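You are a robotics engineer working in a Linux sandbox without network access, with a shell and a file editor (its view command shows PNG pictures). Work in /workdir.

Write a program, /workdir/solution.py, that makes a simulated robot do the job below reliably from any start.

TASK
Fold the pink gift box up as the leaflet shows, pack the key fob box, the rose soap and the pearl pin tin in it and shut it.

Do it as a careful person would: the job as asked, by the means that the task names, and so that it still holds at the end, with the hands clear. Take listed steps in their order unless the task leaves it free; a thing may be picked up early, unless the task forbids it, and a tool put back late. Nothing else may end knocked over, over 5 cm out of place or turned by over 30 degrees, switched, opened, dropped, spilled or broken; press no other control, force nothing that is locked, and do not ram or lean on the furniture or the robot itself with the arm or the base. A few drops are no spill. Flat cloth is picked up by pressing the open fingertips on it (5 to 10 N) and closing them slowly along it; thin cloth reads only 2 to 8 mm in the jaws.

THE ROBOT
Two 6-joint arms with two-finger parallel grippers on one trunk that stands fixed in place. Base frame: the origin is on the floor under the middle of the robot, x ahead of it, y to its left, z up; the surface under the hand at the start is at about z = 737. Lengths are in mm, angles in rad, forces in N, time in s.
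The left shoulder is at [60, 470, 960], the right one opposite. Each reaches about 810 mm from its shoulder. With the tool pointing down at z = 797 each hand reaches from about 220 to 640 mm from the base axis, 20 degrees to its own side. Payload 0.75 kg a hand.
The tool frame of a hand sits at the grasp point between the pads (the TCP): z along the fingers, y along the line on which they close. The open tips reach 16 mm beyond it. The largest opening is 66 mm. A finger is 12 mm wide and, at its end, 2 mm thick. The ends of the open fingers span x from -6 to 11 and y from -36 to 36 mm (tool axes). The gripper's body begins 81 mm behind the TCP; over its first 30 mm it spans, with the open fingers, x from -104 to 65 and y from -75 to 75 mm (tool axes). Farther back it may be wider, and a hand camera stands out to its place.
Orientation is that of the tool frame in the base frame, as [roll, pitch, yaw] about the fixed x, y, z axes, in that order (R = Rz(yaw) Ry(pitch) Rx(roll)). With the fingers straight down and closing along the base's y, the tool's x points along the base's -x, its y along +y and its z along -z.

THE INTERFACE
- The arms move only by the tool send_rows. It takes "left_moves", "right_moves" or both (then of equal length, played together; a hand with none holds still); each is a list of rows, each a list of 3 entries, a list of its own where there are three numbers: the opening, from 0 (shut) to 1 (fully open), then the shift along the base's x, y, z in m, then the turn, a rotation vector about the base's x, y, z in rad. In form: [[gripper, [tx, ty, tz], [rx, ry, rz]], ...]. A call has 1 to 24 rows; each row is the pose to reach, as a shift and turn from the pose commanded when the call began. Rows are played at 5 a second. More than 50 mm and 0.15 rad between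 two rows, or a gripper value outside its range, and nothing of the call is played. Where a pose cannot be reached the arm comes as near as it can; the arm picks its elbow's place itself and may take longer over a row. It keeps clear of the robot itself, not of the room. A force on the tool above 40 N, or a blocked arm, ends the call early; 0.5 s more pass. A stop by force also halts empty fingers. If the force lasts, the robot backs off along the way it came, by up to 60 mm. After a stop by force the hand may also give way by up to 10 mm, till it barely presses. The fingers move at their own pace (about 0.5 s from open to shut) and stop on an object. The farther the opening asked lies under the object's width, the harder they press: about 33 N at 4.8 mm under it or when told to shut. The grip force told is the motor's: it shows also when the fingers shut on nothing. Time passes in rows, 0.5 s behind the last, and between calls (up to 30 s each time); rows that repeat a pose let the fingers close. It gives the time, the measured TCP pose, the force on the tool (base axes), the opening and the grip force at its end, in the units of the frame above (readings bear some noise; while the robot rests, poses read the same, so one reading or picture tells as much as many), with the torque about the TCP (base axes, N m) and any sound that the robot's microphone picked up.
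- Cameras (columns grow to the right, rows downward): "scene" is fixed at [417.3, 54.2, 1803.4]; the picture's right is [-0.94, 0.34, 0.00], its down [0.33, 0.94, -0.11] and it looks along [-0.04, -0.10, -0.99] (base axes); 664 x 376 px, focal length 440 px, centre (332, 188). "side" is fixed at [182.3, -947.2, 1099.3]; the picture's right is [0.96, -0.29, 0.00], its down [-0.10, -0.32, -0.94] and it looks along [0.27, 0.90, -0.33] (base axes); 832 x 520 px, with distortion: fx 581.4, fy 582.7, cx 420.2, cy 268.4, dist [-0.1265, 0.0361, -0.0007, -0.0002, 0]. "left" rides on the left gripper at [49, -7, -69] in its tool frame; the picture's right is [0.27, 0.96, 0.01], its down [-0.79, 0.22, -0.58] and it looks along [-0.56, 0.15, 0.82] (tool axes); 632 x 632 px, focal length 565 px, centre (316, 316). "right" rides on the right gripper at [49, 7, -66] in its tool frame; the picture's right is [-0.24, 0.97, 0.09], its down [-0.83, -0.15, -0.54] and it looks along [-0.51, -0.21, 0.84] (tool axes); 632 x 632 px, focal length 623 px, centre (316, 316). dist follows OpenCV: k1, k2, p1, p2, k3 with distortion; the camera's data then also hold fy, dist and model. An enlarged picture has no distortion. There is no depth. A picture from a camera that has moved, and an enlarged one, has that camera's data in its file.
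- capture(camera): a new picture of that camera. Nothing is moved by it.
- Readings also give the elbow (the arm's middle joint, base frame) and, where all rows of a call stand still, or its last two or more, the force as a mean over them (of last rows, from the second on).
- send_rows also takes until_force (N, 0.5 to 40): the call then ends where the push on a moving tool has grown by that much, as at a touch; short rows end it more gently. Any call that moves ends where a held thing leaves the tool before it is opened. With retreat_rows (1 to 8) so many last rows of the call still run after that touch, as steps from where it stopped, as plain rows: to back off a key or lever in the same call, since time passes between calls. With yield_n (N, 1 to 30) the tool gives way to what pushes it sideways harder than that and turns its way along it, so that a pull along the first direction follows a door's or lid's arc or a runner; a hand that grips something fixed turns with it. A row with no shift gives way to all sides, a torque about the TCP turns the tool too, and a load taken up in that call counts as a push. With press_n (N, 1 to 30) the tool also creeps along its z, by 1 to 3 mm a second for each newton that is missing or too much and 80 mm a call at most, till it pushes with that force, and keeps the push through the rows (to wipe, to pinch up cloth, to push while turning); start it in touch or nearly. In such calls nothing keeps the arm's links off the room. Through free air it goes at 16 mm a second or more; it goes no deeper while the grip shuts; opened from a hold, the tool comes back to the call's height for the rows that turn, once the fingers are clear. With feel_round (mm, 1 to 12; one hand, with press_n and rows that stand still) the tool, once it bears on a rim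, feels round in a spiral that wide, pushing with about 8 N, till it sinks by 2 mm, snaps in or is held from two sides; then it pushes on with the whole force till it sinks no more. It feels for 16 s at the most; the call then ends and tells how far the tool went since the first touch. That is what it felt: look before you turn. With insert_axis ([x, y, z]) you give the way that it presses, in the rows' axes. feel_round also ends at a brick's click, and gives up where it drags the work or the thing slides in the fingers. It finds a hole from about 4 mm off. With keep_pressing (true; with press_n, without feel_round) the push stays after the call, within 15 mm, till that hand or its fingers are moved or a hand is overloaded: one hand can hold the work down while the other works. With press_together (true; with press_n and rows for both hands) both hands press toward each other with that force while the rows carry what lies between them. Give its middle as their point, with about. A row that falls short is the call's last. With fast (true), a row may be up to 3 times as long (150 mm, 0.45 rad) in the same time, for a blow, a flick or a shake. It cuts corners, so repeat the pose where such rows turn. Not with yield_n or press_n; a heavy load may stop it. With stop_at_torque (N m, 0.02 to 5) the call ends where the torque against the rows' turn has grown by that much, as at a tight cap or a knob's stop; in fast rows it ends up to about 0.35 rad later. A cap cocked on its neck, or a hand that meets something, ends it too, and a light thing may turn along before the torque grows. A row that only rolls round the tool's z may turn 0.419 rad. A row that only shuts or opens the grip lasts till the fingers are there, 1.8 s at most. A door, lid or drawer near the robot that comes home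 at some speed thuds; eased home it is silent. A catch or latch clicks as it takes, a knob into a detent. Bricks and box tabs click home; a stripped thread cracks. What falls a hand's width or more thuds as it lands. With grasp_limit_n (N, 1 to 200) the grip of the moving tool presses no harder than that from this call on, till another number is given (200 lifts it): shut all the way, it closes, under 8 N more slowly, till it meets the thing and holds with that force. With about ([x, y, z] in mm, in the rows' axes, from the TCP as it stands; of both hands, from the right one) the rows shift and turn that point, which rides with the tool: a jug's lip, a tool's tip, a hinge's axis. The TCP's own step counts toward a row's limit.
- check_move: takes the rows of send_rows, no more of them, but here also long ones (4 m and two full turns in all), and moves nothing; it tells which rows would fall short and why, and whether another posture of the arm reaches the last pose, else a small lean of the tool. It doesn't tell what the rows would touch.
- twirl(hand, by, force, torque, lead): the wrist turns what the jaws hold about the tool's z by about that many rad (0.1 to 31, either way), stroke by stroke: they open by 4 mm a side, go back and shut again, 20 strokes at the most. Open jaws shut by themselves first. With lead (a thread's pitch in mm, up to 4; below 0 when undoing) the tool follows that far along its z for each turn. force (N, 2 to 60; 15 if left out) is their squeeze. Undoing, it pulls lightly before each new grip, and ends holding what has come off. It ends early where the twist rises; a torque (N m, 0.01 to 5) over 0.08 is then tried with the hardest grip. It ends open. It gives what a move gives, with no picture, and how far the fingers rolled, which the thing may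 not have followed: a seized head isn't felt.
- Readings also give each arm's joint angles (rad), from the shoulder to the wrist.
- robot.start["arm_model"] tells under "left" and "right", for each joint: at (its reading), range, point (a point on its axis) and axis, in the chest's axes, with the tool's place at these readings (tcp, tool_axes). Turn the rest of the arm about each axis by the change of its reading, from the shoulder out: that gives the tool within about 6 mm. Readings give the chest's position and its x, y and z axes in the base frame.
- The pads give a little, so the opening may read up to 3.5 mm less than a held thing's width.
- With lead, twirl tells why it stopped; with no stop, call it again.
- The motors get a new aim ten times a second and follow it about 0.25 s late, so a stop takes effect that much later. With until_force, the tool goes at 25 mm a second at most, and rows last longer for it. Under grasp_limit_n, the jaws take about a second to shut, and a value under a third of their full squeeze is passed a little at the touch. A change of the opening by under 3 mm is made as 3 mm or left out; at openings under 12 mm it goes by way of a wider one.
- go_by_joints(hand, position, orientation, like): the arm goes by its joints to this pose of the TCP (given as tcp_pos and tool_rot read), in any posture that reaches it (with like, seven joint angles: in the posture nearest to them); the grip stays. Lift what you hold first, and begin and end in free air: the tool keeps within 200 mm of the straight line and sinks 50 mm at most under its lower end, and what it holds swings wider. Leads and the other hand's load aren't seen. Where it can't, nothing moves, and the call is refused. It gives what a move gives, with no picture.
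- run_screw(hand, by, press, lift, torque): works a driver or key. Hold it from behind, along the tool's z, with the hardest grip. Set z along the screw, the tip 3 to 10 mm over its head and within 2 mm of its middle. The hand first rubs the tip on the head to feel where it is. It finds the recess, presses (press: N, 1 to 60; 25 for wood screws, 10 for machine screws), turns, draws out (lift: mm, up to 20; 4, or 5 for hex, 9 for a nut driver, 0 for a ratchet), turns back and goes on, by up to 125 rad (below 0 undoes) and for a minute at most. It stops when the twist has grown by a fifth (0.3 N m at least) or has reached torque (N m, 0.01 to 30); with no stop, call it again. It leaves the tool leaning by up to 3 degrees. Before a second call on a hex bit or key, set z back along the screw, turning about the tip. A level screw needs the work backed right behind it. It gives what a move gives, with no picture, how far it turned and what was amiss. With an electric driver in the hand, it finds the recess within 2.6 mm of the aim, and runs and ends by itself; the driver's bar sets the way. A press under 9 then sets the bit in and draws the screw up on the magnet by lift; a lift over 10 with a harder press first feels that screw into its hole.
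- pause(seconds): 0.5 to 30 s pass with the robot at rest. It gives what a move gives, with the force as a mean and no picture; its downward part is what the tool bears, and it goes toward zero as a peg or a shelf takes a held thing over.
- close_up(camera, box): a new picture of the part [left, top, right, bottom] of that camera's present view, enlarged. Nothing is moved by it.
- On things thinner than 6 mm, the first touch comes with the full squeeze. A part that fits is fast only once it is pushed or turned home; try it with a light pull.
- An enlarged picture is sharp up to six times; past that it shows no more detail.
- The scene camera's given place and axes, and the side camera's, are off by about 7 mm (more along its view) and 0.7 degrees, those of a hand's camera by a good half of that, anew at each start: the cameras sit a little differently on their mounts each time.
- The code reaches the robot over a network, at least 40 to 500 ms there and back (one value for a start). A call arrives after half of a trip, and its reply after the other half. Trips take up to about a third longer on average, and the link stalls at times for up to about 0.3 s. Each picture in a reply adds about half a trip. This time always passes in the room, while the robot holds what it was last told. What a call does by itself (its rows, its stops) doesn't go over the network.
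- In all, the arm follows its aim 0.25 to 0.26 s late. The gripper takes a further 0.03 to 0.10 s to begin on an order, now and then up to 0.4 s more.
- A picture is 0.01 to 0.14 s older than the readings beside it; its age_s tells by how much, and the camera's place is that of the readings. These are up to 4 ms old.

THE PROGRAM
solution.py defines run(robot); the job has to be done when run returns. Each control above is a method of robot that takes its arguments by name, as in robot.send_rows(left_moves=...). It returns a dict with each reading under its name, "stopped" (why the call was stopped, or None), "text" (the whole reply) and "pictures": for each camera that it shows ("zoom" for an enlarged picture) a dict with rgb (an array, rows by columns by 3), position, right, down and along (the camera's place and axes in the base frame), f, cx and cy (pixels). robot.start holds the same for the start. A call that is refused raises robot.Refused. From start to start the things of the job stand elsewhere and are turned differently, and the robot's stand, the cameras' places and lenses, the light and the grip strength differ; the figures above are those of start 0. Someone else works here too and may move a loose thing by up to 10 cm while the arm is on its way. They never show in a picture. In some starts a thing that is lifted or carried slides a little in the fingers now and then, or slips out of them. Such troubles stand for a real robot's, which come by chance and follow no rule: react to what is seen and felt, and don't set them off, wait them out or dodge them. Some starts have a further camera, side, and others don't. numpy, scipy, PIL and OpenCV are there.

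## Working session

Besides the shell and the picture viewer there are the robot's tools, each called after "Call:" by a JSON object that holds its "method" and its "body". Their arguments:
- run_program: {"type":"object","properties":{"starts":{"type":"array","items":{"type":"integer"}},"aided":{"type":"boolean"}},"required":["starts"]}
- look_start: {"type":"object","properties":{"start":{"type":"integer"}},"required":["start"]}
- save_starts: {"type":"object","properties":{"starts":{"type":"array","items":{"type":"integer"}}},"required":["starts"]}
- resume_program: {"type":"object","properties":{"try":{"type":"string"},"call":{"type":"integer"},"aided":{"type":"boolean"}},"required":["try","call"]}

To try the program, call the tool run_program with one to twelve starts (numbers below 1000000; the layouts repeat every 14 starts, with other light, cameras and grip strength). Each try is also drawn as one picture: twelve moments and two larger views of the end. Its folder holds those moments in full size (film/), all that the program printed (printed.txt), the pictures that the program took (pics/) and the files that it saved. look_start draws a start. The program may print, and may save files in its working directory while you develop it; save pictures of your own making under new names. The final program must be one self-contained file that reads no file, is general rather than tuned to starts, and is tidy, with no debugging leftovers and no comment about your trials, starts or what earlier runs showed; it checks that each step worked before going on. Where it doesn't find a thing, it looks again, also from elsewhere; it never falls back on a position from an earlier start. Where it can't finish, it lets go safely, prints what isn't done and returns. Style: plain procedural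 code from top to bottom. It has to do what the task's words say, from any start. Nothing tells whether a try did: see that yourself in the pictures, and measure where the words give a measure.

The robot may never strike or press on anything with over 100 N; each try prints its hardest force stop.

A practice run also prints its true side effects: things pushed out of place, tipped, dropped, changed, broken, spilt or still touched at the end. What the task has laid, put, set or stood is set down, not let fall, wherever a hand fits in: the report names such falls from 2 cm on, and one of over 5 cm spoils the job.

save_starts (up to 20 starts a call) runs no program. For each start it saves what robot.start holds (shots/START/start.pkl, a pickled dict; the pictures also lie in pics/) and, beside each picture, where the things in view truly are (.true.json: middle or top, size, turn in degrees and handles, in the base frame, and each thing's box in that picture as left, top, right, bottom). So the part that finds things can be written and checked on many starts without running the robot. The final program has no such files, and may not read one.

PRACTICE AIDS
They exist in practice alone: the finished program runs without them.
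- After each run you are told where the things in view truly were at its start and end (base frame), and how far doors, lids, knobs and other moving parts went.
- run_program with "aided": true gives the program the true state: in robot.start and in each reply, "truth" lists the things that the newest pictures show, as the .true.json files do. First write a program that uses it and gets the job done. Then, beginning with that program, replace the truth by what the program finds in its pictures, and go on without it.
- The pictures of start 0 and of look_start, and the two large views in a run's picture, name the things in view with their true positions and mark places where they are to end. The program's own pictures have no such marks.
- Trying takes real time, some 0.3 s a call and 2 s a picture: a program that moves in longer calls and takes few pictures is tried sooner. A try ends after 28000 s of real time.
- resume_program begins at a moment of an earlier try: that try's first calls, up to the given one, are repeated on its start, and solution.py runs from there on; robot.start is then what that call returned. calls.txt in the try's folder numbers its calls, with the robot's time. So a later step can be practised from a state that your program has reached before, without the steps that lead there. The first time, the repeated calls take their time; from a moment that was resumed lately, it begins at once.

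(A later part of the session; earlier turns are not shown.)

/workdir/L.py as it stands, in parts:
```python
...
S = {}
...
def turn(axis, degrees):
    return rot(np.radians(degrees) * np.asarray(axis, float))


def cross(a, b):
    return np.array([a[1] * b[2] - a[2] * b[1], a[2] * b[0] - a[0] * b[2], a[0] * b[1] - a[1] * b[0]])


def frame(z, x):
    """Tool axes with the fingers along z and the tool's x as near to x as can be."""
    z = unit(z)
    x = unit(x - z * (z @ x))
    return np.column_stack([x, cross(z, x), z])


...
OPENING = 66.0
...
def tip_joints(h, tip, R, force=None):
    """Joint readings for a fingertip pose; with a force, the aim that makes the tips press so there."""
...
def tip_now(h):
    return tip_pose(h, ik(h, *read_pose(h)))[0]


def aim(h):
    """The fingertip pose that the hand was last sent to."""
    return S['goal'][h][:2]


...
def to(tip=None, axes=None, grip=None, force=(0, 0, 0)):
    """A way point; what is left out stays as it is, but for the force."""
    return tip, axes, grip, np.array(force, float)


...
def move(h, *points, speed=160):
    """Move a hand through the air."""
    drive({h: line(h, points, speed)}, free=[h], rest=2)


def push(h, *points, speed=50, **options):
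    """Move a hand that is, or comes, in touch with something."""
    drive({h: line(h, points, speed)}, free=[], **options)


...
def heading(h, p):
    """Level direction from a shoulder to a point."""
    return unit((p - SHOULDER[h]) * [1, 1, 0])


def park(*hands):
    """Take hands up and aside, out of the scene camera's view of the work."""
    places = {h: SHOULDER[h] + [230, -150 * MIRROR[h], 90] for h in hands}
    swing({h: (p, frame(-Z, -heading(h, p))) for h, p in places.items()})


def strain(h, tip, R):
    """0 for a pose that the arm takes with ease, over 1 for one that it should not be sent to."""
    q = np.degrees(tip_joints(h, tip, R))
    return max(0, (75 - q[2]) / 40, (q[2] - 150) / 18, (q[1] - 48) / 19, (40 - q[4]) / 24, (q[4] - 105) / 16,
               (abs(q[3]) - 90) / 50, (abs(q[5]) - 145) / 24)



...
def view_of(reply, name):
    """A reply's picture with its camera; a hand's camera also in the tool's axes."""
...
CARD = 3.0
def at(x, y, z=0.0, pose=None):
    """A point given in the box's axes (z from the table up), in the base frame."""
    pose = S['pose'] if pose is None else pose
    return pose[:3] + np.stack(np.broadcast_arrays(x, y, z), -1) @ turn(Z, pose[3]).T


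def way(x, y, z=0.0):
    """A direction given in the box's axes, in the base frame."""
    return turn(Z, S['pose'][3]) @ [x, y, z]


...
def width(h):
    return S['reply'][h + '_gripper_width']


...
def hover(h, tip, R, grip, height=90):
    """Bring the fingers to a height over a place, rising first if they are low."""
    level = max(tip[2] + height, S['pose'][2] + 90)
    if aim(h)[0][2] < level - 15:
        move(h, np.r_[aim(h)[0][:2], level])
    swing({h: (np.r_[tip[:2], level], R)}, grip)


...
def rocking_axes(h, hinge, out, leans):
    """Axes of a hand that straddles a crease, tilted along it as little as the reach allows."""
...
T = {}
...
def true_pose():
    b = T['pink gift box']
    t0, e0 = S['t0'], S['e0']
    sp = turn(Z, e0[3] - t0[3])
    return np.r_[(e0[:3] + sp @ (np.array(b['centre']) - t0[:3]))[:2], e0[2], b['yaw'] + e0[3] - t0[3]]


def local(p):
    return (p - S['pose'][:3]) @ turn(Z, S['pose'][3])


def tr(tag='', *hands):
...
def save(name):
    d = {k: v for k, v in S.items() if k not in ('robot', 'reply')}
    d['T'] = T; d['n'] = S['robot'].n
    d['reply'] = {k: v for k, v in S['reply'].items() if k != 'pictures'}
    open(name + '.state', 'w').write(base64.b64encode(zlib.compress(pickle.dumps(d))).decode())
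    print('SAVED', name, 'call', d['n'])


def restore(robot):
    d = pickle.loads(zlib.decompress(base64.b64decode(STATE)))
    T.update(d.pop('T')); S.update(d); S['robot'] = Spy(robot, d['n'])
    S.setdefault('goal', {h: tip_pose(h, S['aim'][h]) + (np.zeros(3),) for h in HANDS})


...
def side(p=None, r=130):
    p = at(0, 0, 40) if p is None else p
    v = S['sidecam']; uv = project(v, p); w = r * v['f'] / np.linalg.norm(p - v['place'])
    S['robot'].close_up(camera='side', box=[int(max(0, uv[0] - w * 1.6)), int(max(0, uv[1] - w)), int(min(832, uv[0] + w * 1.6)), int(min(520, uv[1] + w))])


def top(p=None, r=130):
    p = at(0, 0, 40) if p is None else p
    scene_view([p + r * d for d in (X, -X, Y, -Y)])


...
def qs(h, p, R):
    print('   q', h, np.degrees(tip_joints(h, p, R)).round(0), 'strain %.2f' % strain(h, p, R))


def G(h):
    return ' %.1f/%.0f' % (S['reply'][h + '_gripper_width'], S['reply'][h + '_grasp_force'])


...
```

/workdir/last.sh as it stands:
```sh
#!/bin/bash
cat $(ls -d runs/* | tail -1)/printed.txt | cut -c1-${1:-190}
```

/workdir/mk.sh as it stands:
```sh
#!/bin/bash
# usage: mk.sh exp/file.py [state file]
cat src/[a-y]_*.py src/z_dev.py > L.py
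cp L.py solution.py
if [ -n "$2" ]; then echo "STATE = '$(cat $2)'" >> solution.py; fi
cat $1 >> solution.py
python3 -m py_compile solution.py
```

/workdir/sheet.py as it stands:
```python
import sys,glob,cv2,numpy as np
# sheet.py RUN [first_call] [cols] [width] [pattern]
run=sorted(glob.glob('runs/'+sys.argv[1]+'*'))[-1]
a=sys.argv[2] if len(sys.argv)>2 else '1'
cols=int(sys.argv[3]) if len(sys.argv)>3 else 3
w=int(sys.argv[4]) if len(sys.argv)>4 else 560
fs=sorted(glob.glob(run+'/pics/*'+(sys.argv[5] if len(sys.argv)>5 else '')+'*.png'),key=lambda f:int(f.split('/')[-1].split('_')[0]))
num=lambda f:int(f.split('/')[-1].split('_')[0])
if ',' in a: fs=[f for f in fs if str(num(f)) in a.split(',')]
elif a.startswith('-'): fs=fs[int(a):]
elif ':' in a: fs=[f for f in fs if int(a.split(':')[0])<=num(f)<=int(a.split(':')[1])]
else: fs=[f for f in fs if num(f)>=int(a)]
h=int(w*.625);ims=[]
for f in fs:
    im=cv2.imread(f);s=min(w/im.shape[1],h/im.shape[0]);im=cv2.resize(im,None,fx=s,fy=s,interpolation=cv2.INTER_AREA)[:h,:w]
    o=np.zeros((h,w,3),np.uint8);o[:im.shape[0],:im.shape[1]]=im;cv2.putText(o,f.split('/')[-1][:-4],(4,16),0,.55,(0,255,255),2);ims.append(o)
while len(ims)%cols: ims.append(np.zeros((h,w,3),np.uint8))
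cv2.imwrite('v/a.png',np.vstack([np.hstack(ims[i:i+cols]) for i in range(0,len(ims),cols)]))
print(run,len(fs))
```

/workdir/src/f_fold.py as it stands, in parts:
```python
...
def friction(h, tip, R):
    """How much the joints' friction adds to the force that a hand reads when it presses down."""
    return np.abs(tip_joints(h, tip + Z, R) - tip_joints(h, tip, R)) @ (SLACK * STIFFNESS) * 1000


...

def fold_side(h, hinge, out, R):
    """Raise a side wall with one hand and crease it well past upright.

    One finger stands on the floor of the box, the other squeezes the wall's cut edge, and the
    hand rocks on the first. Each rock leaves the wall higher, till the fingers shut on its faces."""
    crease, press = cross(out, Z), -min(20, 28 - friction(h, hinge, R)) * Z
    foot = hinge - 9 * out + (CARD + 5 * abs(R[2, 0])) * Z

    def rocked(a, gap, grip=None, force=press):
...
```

```bash
cd /workdir && cat > exp/e17.py <<'EOF'
def trial(h, x, y, lean0, squeeze, pressing, tilt=None, top_angle=10):
    hinge, out, length = at(x, y), way(np.sign(x), 0), 53
    R = rocking_axes(h, hinge, out, (-3, 20, 40))
    crease, press = cross(out, Z), -pressing * Z
    if tilt is not None:
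        R = frame(-Z, R[:, 0])
    level = CARD + 5 * abs(R[2, 0])
    def rocked(a, foot, gap, grip=None, force=press):
        return to(foot + turn(crease, a) @ out * gap / 2, turn(crease, a) @ R, grip, force)
    foot = hinge - out * 6 + level * Z
    tip, axes = rocked(lean0, foot, OPENING)[:2]
    if np.linalg.norm(aim(h)[0] - tip) > 50:
        hover(h, tip, axes, 1)
    move(h, to(tip + 10 * Z, axes, 1))
    s = '%s %d %d lean %.1f sq %d pr %d tilt %.0f:' % (h[0], x, y, lean0, squeeze, pressing, np.degrees(np.arcsin(R[2, 0])))
    try:
        push(h, tip, to(force=press))
        s += ' z %.1f' % local(tip_now(h))[2]
        push(h, to(grip=0.55, force=press), rest=5, grasp_limit_n=squeeze)
        gap = width(h)
        s += G(h) + ' z %.1f' % local(tip_now(h))[2]
        foot = foot + out * ((tip_now(h) - foot) @ out - gap / 2)
        k = 'left side' if x < 0 else 'right side'
        push(h, *[rocked(a, foot, gap) for a in np.arange(lean0 + 1, top_angle + .1, 2)], grasp_limit_n=squeeze - .1)
        s += ' |' + G(h) + ' %.1f e%.1f' % (T[k]['now'], T[k.replace('side', 'back ear')]['now'])
        for i in range(2):
            push(h, to(force=press), rest=15, grasp_limit_n=squeeze - .2 - i / 10)
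            s += ' |' + G(h) + ' %.1f' % (T[k]['now'])
        push(h, rocked(5, foot, gap), rocked(2, foot, gap, 1, 0 * Z))
    except RuntimeError as e:
        s += ' STOP'
    push(h, to(grip=1), tip_now(h) + 15 * Z)
    p = true_pose()
    print(s, 'box', local(p[:3])[:2].round()); S['pose'] = p


def run(robot):
    restore(robot)
    top(r=300)
    for h, x, y in (('right', -86.5, 60), ('right', -86.5, 92), ('right', 86.5, 40), ('right', 86.5, 92)):
        for lean0, sq, pr, tilt in ((-2, 13, 19, None), (-2, 18, 19, None), (-2, 25, 19, None), (-2, 25, 10, None), (-1, 200, 10, None)):
            trial(h, x, y, lean0, sq, pr, tilt)
EOF
./mk.sh exp/e17.py runs/027_start4/slid.state
```

```text
(no output)
```

Call:
{"method": "resume_program", "body": {"try": "027_start4", "call": 41, "aided": true}}

```text
start 4: the program crashed; ended at 343 s after 86 calls; force stops 0; side effects: none; picture: runs/033_start4/film.png
truly, at the start (base frame, mm): pink gift box middle [395.0, -13.0, 735.0], turned -179.0 degrees; key fob box middle [404.0, 385.0, 743.0], turned 174.0 degrees; pink gift box inside top [395.0, -15.0, 737.0], turned -179.0 degrees; rose soap middle [523.0, 276.0, 743.0], turned -164.0 degrees; pearl pin tin middle [251.0, 241.0, 743.0], turned 58.0 degrees; pink gift box right side middle [282.0, -16.0, 735.0], turned to -0.0 degrees (shut 90.0, open 0.0); pink gift box front wall middle [393.0, 95.0, 735.0], turned to -0.0 degrees (shut 90.0, open 0.0); pink gift box right front ear middle [280.0, 92.0, 735.0], turned to -0.0 degrees (shut 90.0, open 0.0); pink gift box wall top middle [392.0, 125.0, 735.0], turned to -0.0 degrees (shut 90.0, open 0.0); pink gift box back wall middle [397.0, -121.0, 735.0], turned to -0.0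 degrees (shut 90.0, open 0.0); pink gift box inner wall middle [391.0, 154.0, 735.0], turned to -0.0 degrees (shut 90.0, open 0.0); pink gift box right back ear middle [284.0, -123.0, 735.0], turned to 0.0 degrees (shut 90.0, open 0.0); pink gift box left side middle [508.0, -11.0, 735.0], turned to -0.0 degrees (shut 90.0, open 0.0); pink gift box left front ear middle [506.0, 97.0, 735.0], turned to -0.0 degrees (shut 90.0, open 0.0); pink gift box left back ear middle [510.0, -118.0, 735.0], turned to 0.0 degrees (shut 90.0, open 0.0); pink gift box lid middle [399.0, -224.0, 735.0], turned to 0.0 degrees (shut 90.0, open 0.0)
truly, at the end (base frame, mm): pink gift box middle [305.0, -37.0, 735.0], turned 169.0 degrees; key fob box middle [404.0, 385.0, 743.0], turned 174.0 degrees; pink gift box inside top [304.0, -39.0, 737.0], turned 169.0 degrees; rose soap middle [523.0, 276.0, 743.0], turned -164.0 degrees; pearl pin tin middle [251.0, 241.0, 743.0], turned 58.0 degrees; pink gift box right side middle [193.0, -16.0, 735.0], turned to 0.1 degrees (shut 90.0, open 0.0); pink gift box right back ear middle [174.0, -122.0, 735.0], turned to 0.1 degrees (shut 90.0, open 0.0); pink gift box back wall middle [285.0, -143.0, 735.0], turned to 0.0 degrees (shut 90.0, open 0.0); pink gift box right front ear middle [213.0, 90.0, 735.0], turned to 0.0 degrees (shut 90.0, open 0.0); pink gift box front wall middle [325.0, 70.0, 735.0], turned to 0.0 degrees (shut 90.0, open 0.0); pink gift box right lid wing middle [165.0, -229.0, 735.0], turned to 0.0 degrees (shut 90.0, open 0.0); pink gift box lid middle [266.0, -245.0, 735.0], turned to -0.0 degrees (shut 90.0, open 0.0); pink gift box wall top middle [330.0, 99.0, 735.0], turned to -0.1 degrees (shut 90.0, open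 0.0); pink gift box left side middle [416.0, -58.0, 735.0], turned to 0.0 degrees (shut 90.0, open 0.0); pink gift box left back ear middle [396.0, -163.0, 735.0], turned to 0.0 degrees (shut 90.0, open 0.0); pink gift box inner wall middle [335.0, 128.0, 735.0], turned to 0.1 degrees (shut 90.0, open 0.0)
truly, parts that move: pink gift box right side turns from 90 (shut) to 0 (open) degrees: -0 at the start, -0 to 0.1 on the way, 0.1 at the end; pink gift box front wall turns from 90 (shut) to 0 (open) degrees: -0 at the start, -0 to 0.1 on the way, 0 at the end; pink gift box right front ear turns from 90 (shut) to 0 (open) degrees: -0 at the start, -0 to -0 on the way, 0 at the end; pink gift box wall top turns from 90 (shut) to 0 (open) degrees: -0 at the start, -0.1 to -0 on the way, -0.1 at the end; pink gift box back wall turns from 90 (shut) to 0 (open) degrees: -0 at the start, -0 to 0.1 on the way, 0 at the end; pink gift box inner wall turns from 90 (shut) to 0 (open) degrees: -0 at the start, -0 to 0.1 on the way, 0.1 at the end; pink gift box right back ear turns from 90 (shut) to 0 (open) degrees: 0 at the start, 0 to 0.1 on the way, 0.1 at the end; pink gift box left side turns from 90 (shut) to 0 (open) degrees: -0 at the start, -0 to 11.9 on the way, 0 at the end
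r -86 60 lean -2.0 sq 13 pr 19 tilt -10: z 2.9 60.2/12 z 2.8 | 59.5/11 11.9 e0.0 | 59.5/10 11.9 | 59.5/10 11.8 box [2. 2.]
r -86 60 lean -2.0 sq 18 pr 19 tilt -10: z 3.2 55.8/16 z 3.0 | 48.8/16 10.4 e0.0 | 48.8/16 10.3 | 48.8/16 10.3 box [9. 2.]
r -86 60 lean -2.0 sq 25 pr 19 tilt -5: z 2.8 57.5/22 z 2.5 | 37.8/0 -0.0 e0.5 | 37.8/0 -0.0 | 37.8/0 -0.0 box [16.  6.]
r -86 60 lean -2.0 sq 25 pr 10 tilt -5: z 2.6 39.2/10 z 3.2 | 35.8/0 -0.0 e0.5 | 35.8/0 -0.0 | 35.8/0 -0.0 box [11. -0.]
r -86 60 lean -1.0 sq 200 pr 10 tilt -5: z 3.5 38.2/6 z 3.6 | 36.0/0 -0.0 e0.6 | 36.0/0 -0.0 | 36.0/0 -0.0 box [13.  1.]
r -86 92 lean -2.0 sq 13 pr 19 tilt 0: z 2.0 56.5/12 z 2.0 | 56.0/10 10.9 e4.9 | 36.5/0 0.0 | 36.5/0 0.0 box [3. 1.]
r -86 92 lean -2.0 sq 18 pr 19 tilt 0: z 2.4 56.2/16 z 1.8 | 36.2/0 0.2 e-0.0 | 36.0/0 0.2 | 36.0/0 0.2 box [10.  1.]
r -86 92 lean -2.0 sq 25 pr 19 tilt 0: z 2.1 52.8/22 z 2.1 | 35.8/0 0.0 e-0.0 | 36.0/0 -0.0 | 36.0/0 -0.0 box [13.  3.]
r -86 92 lean -2.0 sq 25 pr 10 tilt 0: z 2.1 46.5/23 z 1.2 | 46.5/23 8.1 e-0.5 | 46.5/23 8.1 | 46.5/21 8.4 box [9. 1.]
r -86 92 lean -1.0 sq 200 pr 10 tilt 0: z 2.5 38.5/9 z 3.1 | 36.0/0 -0.0 e-0.0 | 36.0/0 -0.0 | 36.0/0 -0.0 box [10. -2.]
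   [127] right hand out of reach, approached as far as the arm can: row 1 (row 1: the arm would meet the robot's body; short by 44.0 mm and 0.052 rad)
[('right_moves', [(1.0, [-21.8, 0.5, -38.5], [-0.035, 0.026, 0.042]), (1.0, [-21.9, 0.3, -65.1], [-0.035, 0.026, 0.042]), (1.0, [-22.1, 0.0, -91.8], [-0.035, 0.026, 0.043])])] [1.253, 0.447, 0.0, 1.698, -0.079, 0.967, 0.007]
Traceback (most recent call last):
  File "solution.py", line 759, in run
    trial(h, x, y, lean0, sq, pr, tilt)
    ~~~~~^^^^^^^^^^^^^^^^^^^^^^^^^^^^^^
  File "solution.py", line 731, in trial
    move(h, to(tip + 10 * Z, axes, 1))
    ~~~~^^^^^^^^^^^^^^^^^^^^^^^^^^^^^^
  File "solution.py", line 210, in move
    drive({h: line(h, points, speed)}, free=[h], rest=2)
    ~~~~~^^^^^^^^^^^^^^^^^^^^^^^^^^^^^^^^^^^^^^^^^^^^^^^
  File "solution.py", line 181, in drive
    raise RuntimeError('a move was stopped: %s' % (stopped or 'out of reach'))
RuntimeError: a move was stopped: out of reach
```

```bash
cd /workdir && ./last.sh | head -12
```

```text
r -86 60 lean -2.0 sq 13 pr 19 tilt -10: z 2.9 60.2/12 z 2.8 | 59.5/11 11.9 e0.0 | 59.5/10 11.9 | 59.5/10 11.8 box [2. 2.]
r -86 60 lean -2.0 sq 18 pr 19 tilt -10: z 3.2 55.8/16 z 3.0 | 48.8/16 10.4 e0.0 | 48.8/16 10.3 | 48.8/16 10.3 box [9. 2.]
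r -86 60 lean -2.0 sq 25 pr 19 tilt -5: z 2.8 57.5/22 z 2.5 | 37.8/0 -0.0 e0.5 | 37.8/0 -0.0 | 37.8/0 -0.0 box [16.  6.]
r -86 60 lean -2.0 sq 25 pr 10 tilt -5: z 2.6 39.2/10 z 3.2 | 35.8/0 -0.0 e0.5 | 35.8/0 -0.0 | 35.8/0 -0.0 box [11. -0.]
r -86 60 lean -1.0 sq 200 pr 10 tilt -5: z 3.5 38.2/6 z 3.6 | 36.0/0 -0.0 e0.6 | 36.0/0 -0.0 | 36.0/0 -0.0 box [13.  1.]
r -86 92 lean -2.0 sq 13 pr 19 tilt 0: z 2.0 56.5/12 z 2.0 | 56.0/10 10.9 e4.9 | 36.5/0 0.0 | 36.5/0 0.0 box [3. 1.]
r -86 92 lean -2.0 sq 18 pr 19 tilt 0: z 2.4 56.2/16 z 1.8 | 36.2/0 0.2 e-0.0 | 36.0/0 0.2 | 36.0/0 0.2 box [10.  1.]
r -86 92 lean -2.0 sq 25 pr 19 tilt 0: z 2.1 52.8/22 z 2.1 | 35.8/0 0.0 e-0.0 | 36.0/0 -0.0 | 36.0/0 -0.0 box [13.  3.]
r -86 92 lean -2.0 sq 25 pr 10 tilt 0: z 2.1 46.5/23 z 1.2 | 46.5/23 8.1 e-0.5 | 46.5/23 8.1 | 46.5/21 8.4 box [9. 1.]
r -86 92 lean -1.0 sq 200 pr 10 tilt 0: z 2.5 38.5/9 z 3.1 | 36.0/0 -0.0 e-0.0 | 36.0/0 -0.0 | 36.0/0 -0.0 box [10. -2.]
   [127] right hand out of reach, approached as far as the arm can: row 1 (row 1: the arm would meet the robot's body; short by 44.0 mm and 0.052 rad)
[('right_moves', [(1.0, [-21.8, 0.5, -38.5], [-0.035, 0.026, 0.042]), (1.0, [-21.9, 0.3, -65.1], [-0.035, 0.026, 0.042]), (1.0, [-22.1, 0.0, -91.8], [-0.035, 0.026, 0.043])])] [1.253, 0.447,
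```

```bash
cd /workdir && python3 - <<'EOF'
s=open('src/f_fold.py').read()
i=s.index('def fold_side')
s=s[:i]+'''def raise_flap(h, hinge, out, length, R):
    """Raise a flat flap with one hand, crease it past upright, and end holding it upright.

    One finger stands on the card inside the crease, the other squeezes the flap's cut edge, and the
    hand rocks on the first. Each rock leaves the flap higher, till the fingers shut on its faces."""
    crease, press = cross(out, Z), min(20, 28 - friction(h, hinge, R))
    foot = hinge - 6 * out + (CARD + 5 * abs(R[2, 0])) * Z

    def rocked(a, gap, force, grip=None):
        return to(foot + turn(crease, a) @ out * gap / 2, turn(crease, a) @ R, grip, -force * Z)
    wide = min(OPENING, length + 14)
    tip, axes = rocked(-2, wide, 0)[:2]
    hover(h, tip, axes, wide / OPENING)
    move(h, tip + 25 * Z)
    move(h, tip + 10 * Z)
    push(h, tip, rocked(-2, wide, press))
    good = 0
    for stroke in range(7):
        if good < 2:
            push(h, rocked(-2, length + 6 - 8 * good, press, (length - 12 - 20 * good) / OPENING), rest=5, grasp_limit_n=14)
        else:
            push(h, *[rocked(-2, gap + 6, press, gap / OPENING) for gap in np.linspace(length, 0, 9)], rest=3, grasp_limit_n=25)
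        tr('shut' + G(h), h)  # DEV
        foot = foot + out * ((tip_now(h) - foot) @ out - width(h) / 2)
        for first, last, squeeze in ((0, 8, 14.5), (10, 24, 19), (26, 42, 22)):
            if width(h) < 12:
                press, squeeze = 3, 200
            push(h, *[rocked(a, width(h), press) for a in range(first, last + 1, 2)], grasp_limit_n=squeeze)
            tr('rock' + G(h))  # DEV
        if width(h) < 12:
            break
        if good or width(h) > length - 9:
            good, press = good + 1, 8 if good else 15
        push(h, rocked(42, width(h), 5), rocked(42, wide, 5, wide / OPENING),
             *[rocked(a, wide, 5) for a in np.linspace(42, -2, 12)], rocked(-2, wide, press))
    push(h, *[rocked(a, CARD, 0) for a in np.linspace(42, -5, 8)])
    tr('upright' + G(h), h)  # DEV


def let_go(h, opening=0.7, rise=75):
    push(h, to(grip=opening), to(), to(), aim(h)[0] + rise * Z, speed=120, grasp_limit_n=200)


def hold_down(h, place, across, force=10, opening=1.0):
    """Press the card on the table with both fingertips of a hand."""
    out = heading(h, place)
    crease = cross(across, Z)
    R = easy_across(h, place, across)
    tip = place + 5 * abs(R[2, 0]) * Z
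    hover(h, tip, R, opening)
    move(h, tip + 12 * Z)
    push(h, tip, to(force=-force * Z))


def easy_across(h, place, across, lean=20):
    along = cross(across, Z)
    along = along * np.sign(along @ heading(h, place))
    choices = []
    for tilt in np.radians(np.arange(0, 41, 5)):
        R = frame(np.sin(tilt) * along - np.cos(tilt) * Z, along)
        choices.append((2 * strain(h, place, R)**2 + abs(tilt - np.radians(lean)) + 0.0, R))
        R = frame(np.sin(tilt) * along - np.cos(tilt) * Z, -along)
        choices.append((2 * strain(h, place, R)**2 + abs(tilt - np.radians(lean)) + 0.2, R))
    return min(choices, key=lambda c: c[0])[1]


def fold_ear(h, sx, sy, angle=155):
    """Pinch an ear from above and twist it round its crease into the box."""
    hinge, spin = at(86.5 * sx, 78.3 * sy, 30), sx * sy
    choices = []
    for lean in np.arange(0, 0.4, 0.05):
        for flip in (1, -1):
            tilt = turn(cross(heading(h, hinge), Z), np.degrees(lean))
            R = frame(-Z, way(0, sy * flip))
            path = [(hinge + turn(Z, spin * a) @ way(0, 34 * sy), tilt @ turn(Z, spin * a) @ R) for a in np.linspace(0, angle, 24)]
            choices.append((2 * max(strain(h, *p) for p in path[::3])**2 + 2 * lean + max(np.abs(np.diff([tip_joints(h, *p)[5] for p in path]))), path))
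    path = min(choices, key=lambda c: c[0])[1]
    tip, R = path[0]
    qs(h, *path[0]); qs(h, *path[-1])  # DEV
    hover(h, tip + way(17 * sx, 0), R, 0.6, height=60)
    move(h, tip + way(17 * sx, 0))
    push(h, to(grip=0), rest=3, grasp_limit_n=200)
    push(h, tip)
    tr('pinched' + G(h), h)  # DEV
    push(h, *[to(*p) for p in path[1:12]], speed=100)
    tr('half' + G(h), h)  # DEV
    push(h, *[to(*p) for p in path[12:]], speed=100)
    tr('twisted' + G(h), h); side(hinge)  # DEV
    push(h, *[to(*p) for p in path[:11:-1]], speed=100)
    let_go(h, 0.5, 60)
'''
open('src/f_fold.py','w').write(s)
EOF
cat > exp/e18.py <<'EOF'
def run(robot):
    restore(robot)
    top(r=300)
    for h, x, y in (('right', 86.5, 30), ('right', -86.5, 45)):
        out = way(np.sign(x), 0)
        R = rocking_axes(h, at(x, y), out, (-3, 20, 45))
        print('FLAP', x, y, 'tilt', np.degrees(np.arcsin(R[2, 0])).round())
        raise_flap(h, at(x, y), out, 53, R)
        p = true_pose()
        push(h, aim(h)[0] + [370 - p[0], -10 - p[1], 0])
        let_go(h)
        top(r=300); tr('done'); S['pose'] = true_pose()
    park('right'); top(r=300); tr('end'); print(S['pose']); save('sides')
EOF
./mk.sh exp/e18.py runs/027_start4/slid.state
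```

```text
(no output)
```

Call:
{"method": "resume_program", "body": {"try": "027_start4", "call": 41, "aided": true}}

```text
start 4: the program crashed; ended at 126 s after 10 calls; force stops 1, the hardest at 40 N; side effects: order box is still touched; picture: runs/034_start4/film.png
truly, at the start (base frame, mm): pink gift box middle [395.0, -13.0, 735.0], turned -179.0 degrees; key fob box middle [404.0, 385.0, 743.0], turned 174.0 degrees; pink gift box inside top [395.0, -15.0, 737.0], turned -179.0 degrees; rose soap middle [523.0, 276.0, 743.0], turned -164.0 degrees; pearl pin tin middle [251.0, 241.0, 743.0], turned 58.0 degrees; pink gift box right side middle [282.0, -16.0, 735.0], turned to -0.0 degrees (shut 90.0, open 0.0); pink gift box front wall middle [393.0, 95.0, 735.0], turned to -0.0 degrees (shut 90.0, open 0.0); pink gift box right front ear middle [280.0, 92.0, 735.0], turned to -0.0 degrees (shut 90.0, open 0.0); pink gift box wall top middle [392.0, 125.0, 735.0], turned to -0.0 degrees (shut 90.0, open 0.0); pink gift box back wall middle [397.0, -121.0, 735.0], turned to -0.0 degrees (shut 90.0, open 0.0); pink gift box inner wall middle [391.0, 154.0, 735.0], turned to -0.0 degrees (shut 90.0, open 0.0); pink gift box right back ear middle [284.0, -123.0, 735.0], turned to 0.0 degrees (shut 90.0, open 0.0); pink gift box left side middle [508.0, -11.0, 735.0], turned to -0.0 degrees (shut 90.0, open 0.0); pink gift box left front ear middle [506.0, 97.0, 735.0], turned to -0.0 degrees (shut 90.0, open 0.0); pink gift box left back ear middle [510.0, -118.0, 735.0], turned to 0.0 degrees (shut 90.0, open 0.0); pink gift box lid middle [399.0, -224.0, 735.0], turned to 0.0 degrees (shut 90.0, open 0.0)
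truly, at the end (base frame, mm): pink gift box middle [401.0, -29.0, 735.0], turned 180.0 degrees; key fob box middle [404.0, 385.0, 743.0], turned 174.0 degrees; pink gift box inside top [401.0, -31.0, 737.0], turned 180.0 degrees; rose soap middle [523.0, 276.0, 743.0], turned -164.0 degrees; pearl pin tin middle [251.0, 241.0, 743.0], turned 58.0 degrees; pink gift box right side middle [288.0, -29.0, 737.0], turned to 5.0 degrees (shut 90.0, open 0.0); pink gift box right back ear middle [287.0, -136.0, 737.0], turned to 0.0 degrees (shut 90.0, open 0.0); pink gift box back wall middle [400.0, -137.0, 735.0], turned to 0.1 degrees (shut 90.0, open 0.0); pink gift box right front ear middle [288.0, 79.0, 737.0], turned to 0.0 degrees (shut 90.0, open 0.0); pink gift box front wall middle [401.0, 79.0, 735.0], turned to 0.0 degrees (shut 90.0, open 0.0); pink gift box right lid wing middle [297.0, -243.0, 735.0], turned to 0.0 degrees (shut 90.0, open 0.0); pink gift box wall top middle [401.0, 109.0, 735.0], turned to -0.1 degrees (shut 90.0, open 0.0); pink gift box lid middle [400.0, -240.0, 735.0], turned to -0.1 degrees (shut 90.0, open 0.0); pink gift box left side middle [514.0, -30.0, 735.0], turned to 0.0 degrees (shut 90.0, open 0.0); pink gift box left back ear middle [513.0, -137.0, 735.0], turned to 0.0 degrees (shut 90.0, open 0.0); pink gift box inner wall middle [401.0, 138.0, 735.0], turned to 0.1 degrees (shut 90.0, open 0.0)
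truly, parts that move: pink gift box right side turns from 90 (shut) to 0 (open) degrees: -0 at the start, -0 to 10.4 on the way, 5 at the end; pink gift box front wall turns from 90 (shut) to 0 (open) degrees: -0 at the start, -0 to -0 on the way, 0 at the end; pink gift box right front ear turns from 90 (shut) to 0 (open) degrees: -0 at the start, -0 to -0 on the way, 0 at the end; pink gift box wall top turns from 90 (shut) to 0 (open) degrees: -0 at the start, -0.1 to -0 on the way, -0.1 at the end; pink gift box back wall turns from 90 (shut) to 0 (open) degrees: -0 at the start, -0 to 0.1 on the way, 0.1 at the end; pink gift box inner wall turns from 90 (shut) to 0 (open) degrees: -0 at the start, -0 to 0.1 on the way, 0.1 at the end; pink gift box right back ear turns from 90 (shut) to 0 (open) degrees: 0 at the start, 0 to 0 on the way, 0 at the end; pink gift box left side turns from 90 (shut) to 0 (open) degrees: -0 at the start, -0 to -0 on the way, 0 at the end
FLAP 86.5 30 tilt -10.0
[48] shut 57.2/13  box[ 0. -1.] 0 t0 | r [110.9  31.8   3.9] e[0.9 1.8 1. ] F[ 3.  3. 29.]
[49] rock 57.0/12 Rs=10.4 box[ 0. -1.] 0 t0
[50] rock 39.0/0 Rs=5.0 box[ 0. -1.] 0 t0
   [51] stops so far: 1, the hardest at 40 N
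   [51] stopped in row 8 (right hand): the force on the tool passed its limit at 40 N (the readings are from after the stop); the commanded pose is now the measured one
Traceback (most recent call last):
  File "solution.py", line 776, in run
    raise_flap(h, at(x, y), out, 53, R)
    ~~~~~~~~~~^^^^^^^^^^^^^^^^^^^^^^^^^
  File "solution.py", line 592, in raise_flap
    push(h, *[rocked(a, width(h), press) for a in range(first, last + 1, 2)], grasp_limit_n=squeeze)
    ~~~~^^^^^^^^^^^^^^^^^^^^^^^^^^^^^^^^^^^^^^^^^^^^^^^^^^^^^^^^^^^^^^^^^^^^^^^^^^^^^^^^^^^^^^^^^^^^
  File "solution.py", line 215, in push
    drive({h: line(h, points, speed)}, free=[], **options)
    ~~~~~^^^^^^^^^^^^^^^^^^^^^^^^^^^^^^^^^^^^^^^^^^^^^^^^^
  File "solution.py", line 181, in drive
    raise RuntimeError('a move was stopped: %s' % (stopped or 'out of reach'))
RuntimeError: a move was stopped: stopped in row 8 (right hand): the force on the tool passed its limit at 40 N (the readings are from after the stop); the commanded pose is now the measured one
```

```bash
cd /workdir && cat > exp/e19.py <<'EOF'
def trial(h, x, y, length, k, squeeze, pressing, pics):
    hinge, out = at(x, y), way(np.sign(x), 0)
    R = rocking_axes(h, hinge, out, (-3, 20, 40))
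    crease, press = cross(out, Z), -pressing * Z
    level = CARD + 5 * abs(R[2, 0])
    def rocked(a, foot, gap, grip=None, force=press):
        return to(foot + turn(crease, a) @ out * gap / 2, turn(crease, a) @ R, grip, force)
    foot = hinge - out * (62 - length) + level * Z
    tip, axes = rocked(-2, foot, OPENING)[:2]
    hover(h, tip, axes, 1)
    move(h, tip + 25 * Z)
    move(h, to(tip + 10 * Z, axes, 1))
    s = '%s %d %d sq %d pr %d tilt %.0f:' % (h[0], x, y, squeeze, pressing, np.degrees(np.arcsin(R[2, 0])))
    push(h, tip, to(force=press))
    push(h, to(grip=0.55, force=press), rest=5, grasp_limit_n=squeeze)
    gap = width(h)
    s += G(h)
    foot = foot + out * ((tip_now(h) - foot) @ out - gap / 2)
    for a in range(0, 26, 3):
        push(h, rocked(a - 1.5, foot, gap), rocked(a, foot, gap), grasp_limit_n=squeeze - .1 - a / 200)
        s += ' |%d' % a + G(h) + ' %.1f' % (T[k]['now'])
        if pics and a in (3, 9, 15):
            v = dict(view_of(S['robot'].capture(camera=h), h))
        if width(h) < 42: break
    push(h, rocked(a, foot, gap, 1, 0 * Z), aim(h)[0] + 30 * Z)
    top(r=300)
    p = true_pose()
    print(s, 'set', T[k]['now']); S['pose'] = p


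def run(robot):
    restore(robot)
    top(r=300)
    trial('right', 86.5, 40, 53, 'right side', 13, 18, True)
    trial('right', -86.5, 55, 53, 'left side', 13, 18, False)
    trial('right', 82.1, 225, 45, 'right lid wing', 13, 16, False)
    trial('right', -82.1, 225, 45, 'left lid wing', 13, 18, True)
EOF
./mk.sh exp/e19.py runs/027_start4/slid.state
```

```text
(no output)
```

Call:
{"method": "resume_program", "body": {"try": "027_start4", "call": 41, "aided": true}}

```text
start 4: the program ran to its end; ended at 237 s after 68 calls; force stops 0; side effects: none; picture: runs/035_start4/film.png
truly, at the start (base frame, mm): pink gift box middle [395.0, -13.0, 735.0], turned -179.0 degrees; key fob box middle [404.0, 385.0, 743.0], turned 174.0 degrees; pink gift box inside top [395.0, -15.0, 737.0], turned -179.0 degrees; rose soap middle [523.0, 276.0, 743.0], turned -164.0 degrees; pearl pin tin middle [251.0, 241.0, 743.0], turned 58.0 degrees; pink gift box right side middle [282.0, -16.0, 735.0], turned to -0.0 degrees (shut 90.0, open 0.0); pink gift box front wall middle [393.0, 95.0, 735.0], turned to -0.0 degrees (shut 90.0, open 0.0); pink gift box right front ear middle [280.0, 92.0, 735.0], turned to -0.0 degrees (shut 90.0, open 0.0); pink gift box wall top middle [392.0, 125.0, 735.0], turned to -0.0 degrees (shut 90.0, open 0.0); pink gift box back wall middle [397.0, -121.0, 735.0], turned to -0.0 degrees (shut 90.0, open 0.0); pink gift box inner wall middle [391.0, 154.0, 735.0], turned to -0.0 degrees (shut 90.0, open 0.0); pink gift box right back ear middle [284.0, -123.0, 735.0], turned to 0.0 degrees (shut 90.0, open 0.0); pink gift box left side middle [508.0, -11.0, 735.0], turned to -0.0 degrees (shut 90.0, open 0.0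); pink gift box left front ear middle [506.0, 97.0, 735.0], turned to -0.0 degrees (shut 90.0, open 0.0); pink gift box left back ear middle [510.0, -118.0, 735.0], turned to 0.0 degrees (shut 90.0, open 0.0); pink gift box lid middle [399.0, -224.0, 735.0], turned to 0.0 degrees (shut 90.0, open 0.0)
truly, at the end (base frame, mm): pink gift box middle [399.0, -29.0, 735.0], turned 177.0 degrees; key fob box middle [404.0, 385.0, 743.0], turned 174.0 degrees; pink gift box inside top [398.0, -31.0, 737.0], turned 177.0 degrees; rose soap middle [523.0, 276.0, 743.0], turned -164.0 degrees; pearl pin tin middle [251.0, 241.0, 743.0], turned 58.0 degrees; pink gift box left lid wing middle [491.0, -248.0, 736.0], turned to 3.4 degrees (shut 90.0, open 0.0); pink gift box lid middle [388.0, -240.0, 735.0], turned to 0.0 degrees (shut 90.0, open 0.0); pink gift box left back ear middle [506.0, -142.0, 737.0], turned to 0.0 degrees (shut 90.0, open 0.0); pink gift box lid flap middle [384.0, -338.0, 735.0], turned to 0.1 degrees (shut 90.0, open 0.0); pink gift box back wall middle [393.0, -137.0, 735.0], turned to -0.0 degrees (shut 90.0, open 0.0); pink gift box right lid wing middle [287.0, -239.0, 740.0], turned to 13.1 degrees (shut 90.0, open 0.0); pink gift box left side middle [512.0, -34.0, 737.0], turned to 3.2 degrees (shut 90.0, open 0.0); pink gift box right back ear middle [281.0, -131.0, 739.0], turned to 0.0 degrees (shut 90.0, open 0.0); pink gift box right side middle [286.0, -24.0, 739.0], turned to 9.4 degrees (shut 90.0, open 0.0); pink gift box left front ear middle [516.0, 73.0, 737.0], turned to 0.0 degrees (shut 90.0, open 0.0); pink gift box front wall middle [404.0, 79.0, 735.0], turned to 0.0 degrees (shut 90.0, open 0.0)
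truly, parts that move: pink gift box right side turns from 90 (shut) to 0 (open) degrees: -0 at the start, -0 to 29.2 on the way, 9.4 at the end; pink gift box front wall turns from 90 (shut) to 0 (open) degrees: -0 at the start, -0 to 0.1 on the way, 0 at the end; pink gift box right front ear turns from 90 (shut) to 0 (open) degrees: -0 at the start, -0 to -0 on the way, 0 at the end; pink gift box wall top turns from 90 (shut) to 0 (open) degrees: -0 at the start, -0.1 to -0 on the way, -0.1 at the end; pink gift box back wall turns from 90 (shut) to 0 (open) degrees: -0 at the start, -0 to -0 on the way, -0 at the end; pink gift box inner wall turns from 90 (shut) to 0 (open) degrees: -0 at the start, -0 to 0.1 on the way, 0.1 at the end; pink gift box right back ear turns from 90 (shut) to 0 (open) degrees: 0 at the start, 0 to 0 on the way, 0 at the end; pink gift box left side turns from 90 (shut) to 0 (open) degrees: -0 at the start, -0 to 17.6 on the way, 3.2 at the end
r 86 40 sq 13 pr 18 tilt -5: 61.2/10 |0 61.0/13 2.6 |3 61.0/12 5.9 |6 60.8/12 9.2 |9 60.8/11 12.7 |12 60.5/10 16.1 |15 60.0/12 19.3 |18 59.8/12 22.8 |21 59.5/10 26.0 |24 59.0/12 29.2 set 9.4
r -86 55 sq 13 pr 18 tilt -10: 61.8/12 |0 60.5/12 2.1 |3 60.5/12 5.4 |6 60.2/12 8.3 |9 58.8/12 11.2 |12 58.8/11 14.2 |15 58.5/11 17.6 |18 36.0/0 3.2 set 3.2
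r 82 225 sq 13 pr 16 tilt 10: 62.0/12 |0 62.0/12 2.9 |3 61.8/12 6.7 |6 61.5/13 11.0 |9 61.0/12 14.9 |12 60.8/11 19.0 |15 60.5/12 22.9 |18 60.0/12 26.4 |21 59.0/11 30.8 |24 57.8/10 34.9 set 13.1
r -82 225 sq 13 pr 18 tilt 10: 62.0/12 |0 62.0/12 2.8 |3 61.8/11 6.8 |6 61.0/12 11.2 |9 61.0/11 15.3 |12 37.0/0 3.4 set 3.4
```

```bash
cd /workdir && python3 sheet.py 035 1 3 620 right
```

```text
runs/035_start4 5
```

View /workdir/v/a.png

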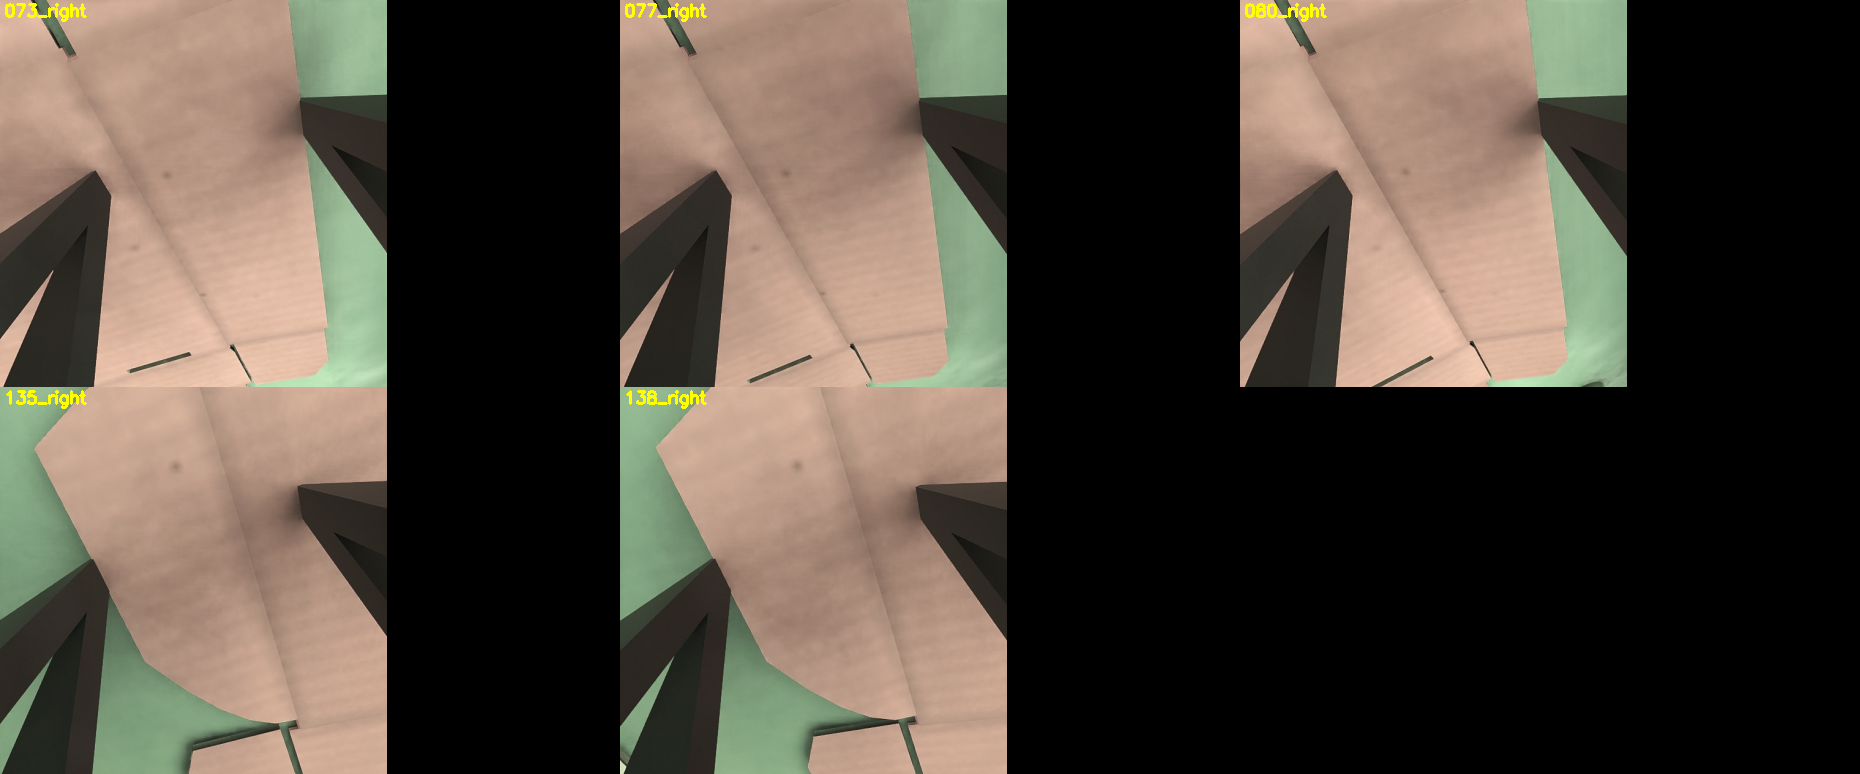

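```bash
cd /workdir && python3 - <<'EOF'
s=open('src/f_fold.py').read()
i=s.index('def raise_flap'); j=s.index('def let_go')
s=s[:i]+'''def raise_flap(h, hinge, out, length, R, resting=0):
    """Raise a flap with one hand, crease it past upright, and end holding it upright.

    One finger stands on the card inside the crease, the other squeezes the flap's cut edge, and the
    hand rocks on the first. Each rock leaves the flap resting higher, till the fingers shut on its faces."""
    crease, press = cross(out, Z), min(18, 25 - friction(h, hinge, R))
    foot = hinge - (61 - length) * out + (CARD + 5 * abs(R[2, 0])) * Z

    def rocked(a, gap, force, grip=None):
        return to(foot + turn(crease, a) @ out * gap / 2, turn(crease, a) @ R, grip, -force * Z)
    tip, axes = rocked(-2, OPENING, 0)[:2]
    hover(h, tip, axes, 1)
    move(h, tip + 25 * Z)
    move(h, tip + 10 * Z)
    push(h, tip)
    for stroke in range(8):
        force = press if resting < 15 else min(press, 13)
        push(h, rocked(-2, OPENING, force))
        if resting > 31:
            push(h, *[rocked(-2, gap + 6, 8, gap / OPENING) for gap in np.linspace(55, 0, 9)], rest=3, grasp_limit_n=25)
        else:
            push(h, rocked(-2, 59 - resting / 2, force, (length - 12 - resting / 2) / OPENING), rest=5, grasp_limit_n=14)
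        tr('shut %.0f' % resting + G(h), h)  # DEV
        foot = foot + out * ((tip_now(h) - foot) @ out - width(h) / 2)
        if width(h) < 12:
            break
        before = resting
        for last in (8, 16, 24, 33, 42):
            push(h, *[rocked(a, width(h) - 4, force - a / 12) for a in np.linspace(last - 7, last, 4)], grasp_limit_n=14 + last / 100)
            if width(h) < S['grip'][h] * OPENING + 3:
                resting = resting if before < 20 else 35
                break
            resting = max(resting, 0.55 * (last + before) - 3)
        tr('rocked %d' % last + G(h), h)  # DEV
        push(h, rocked(last, width(h), 5), rocked(last, OPENING, 5, 1), *[rocked(a, OPENING, 5) for a in np.arange(last, -3, -4)])
    push(h, *[rocked(a, CARD, 3) for a in range(0, 43, 3)], grasp_limit_n=200)
    tr('over' + G(h), h)  # DEV
    push(h, *[rocked(a, CARD, 0) for a in np.linspace(42, -5, 8)])


'''+s[j:]
open('src/f_fold.py','w').write(s)
EOF
./mk.sh exp/e18.py runs/027_start4/slid.state
```

```text
(no output)
```

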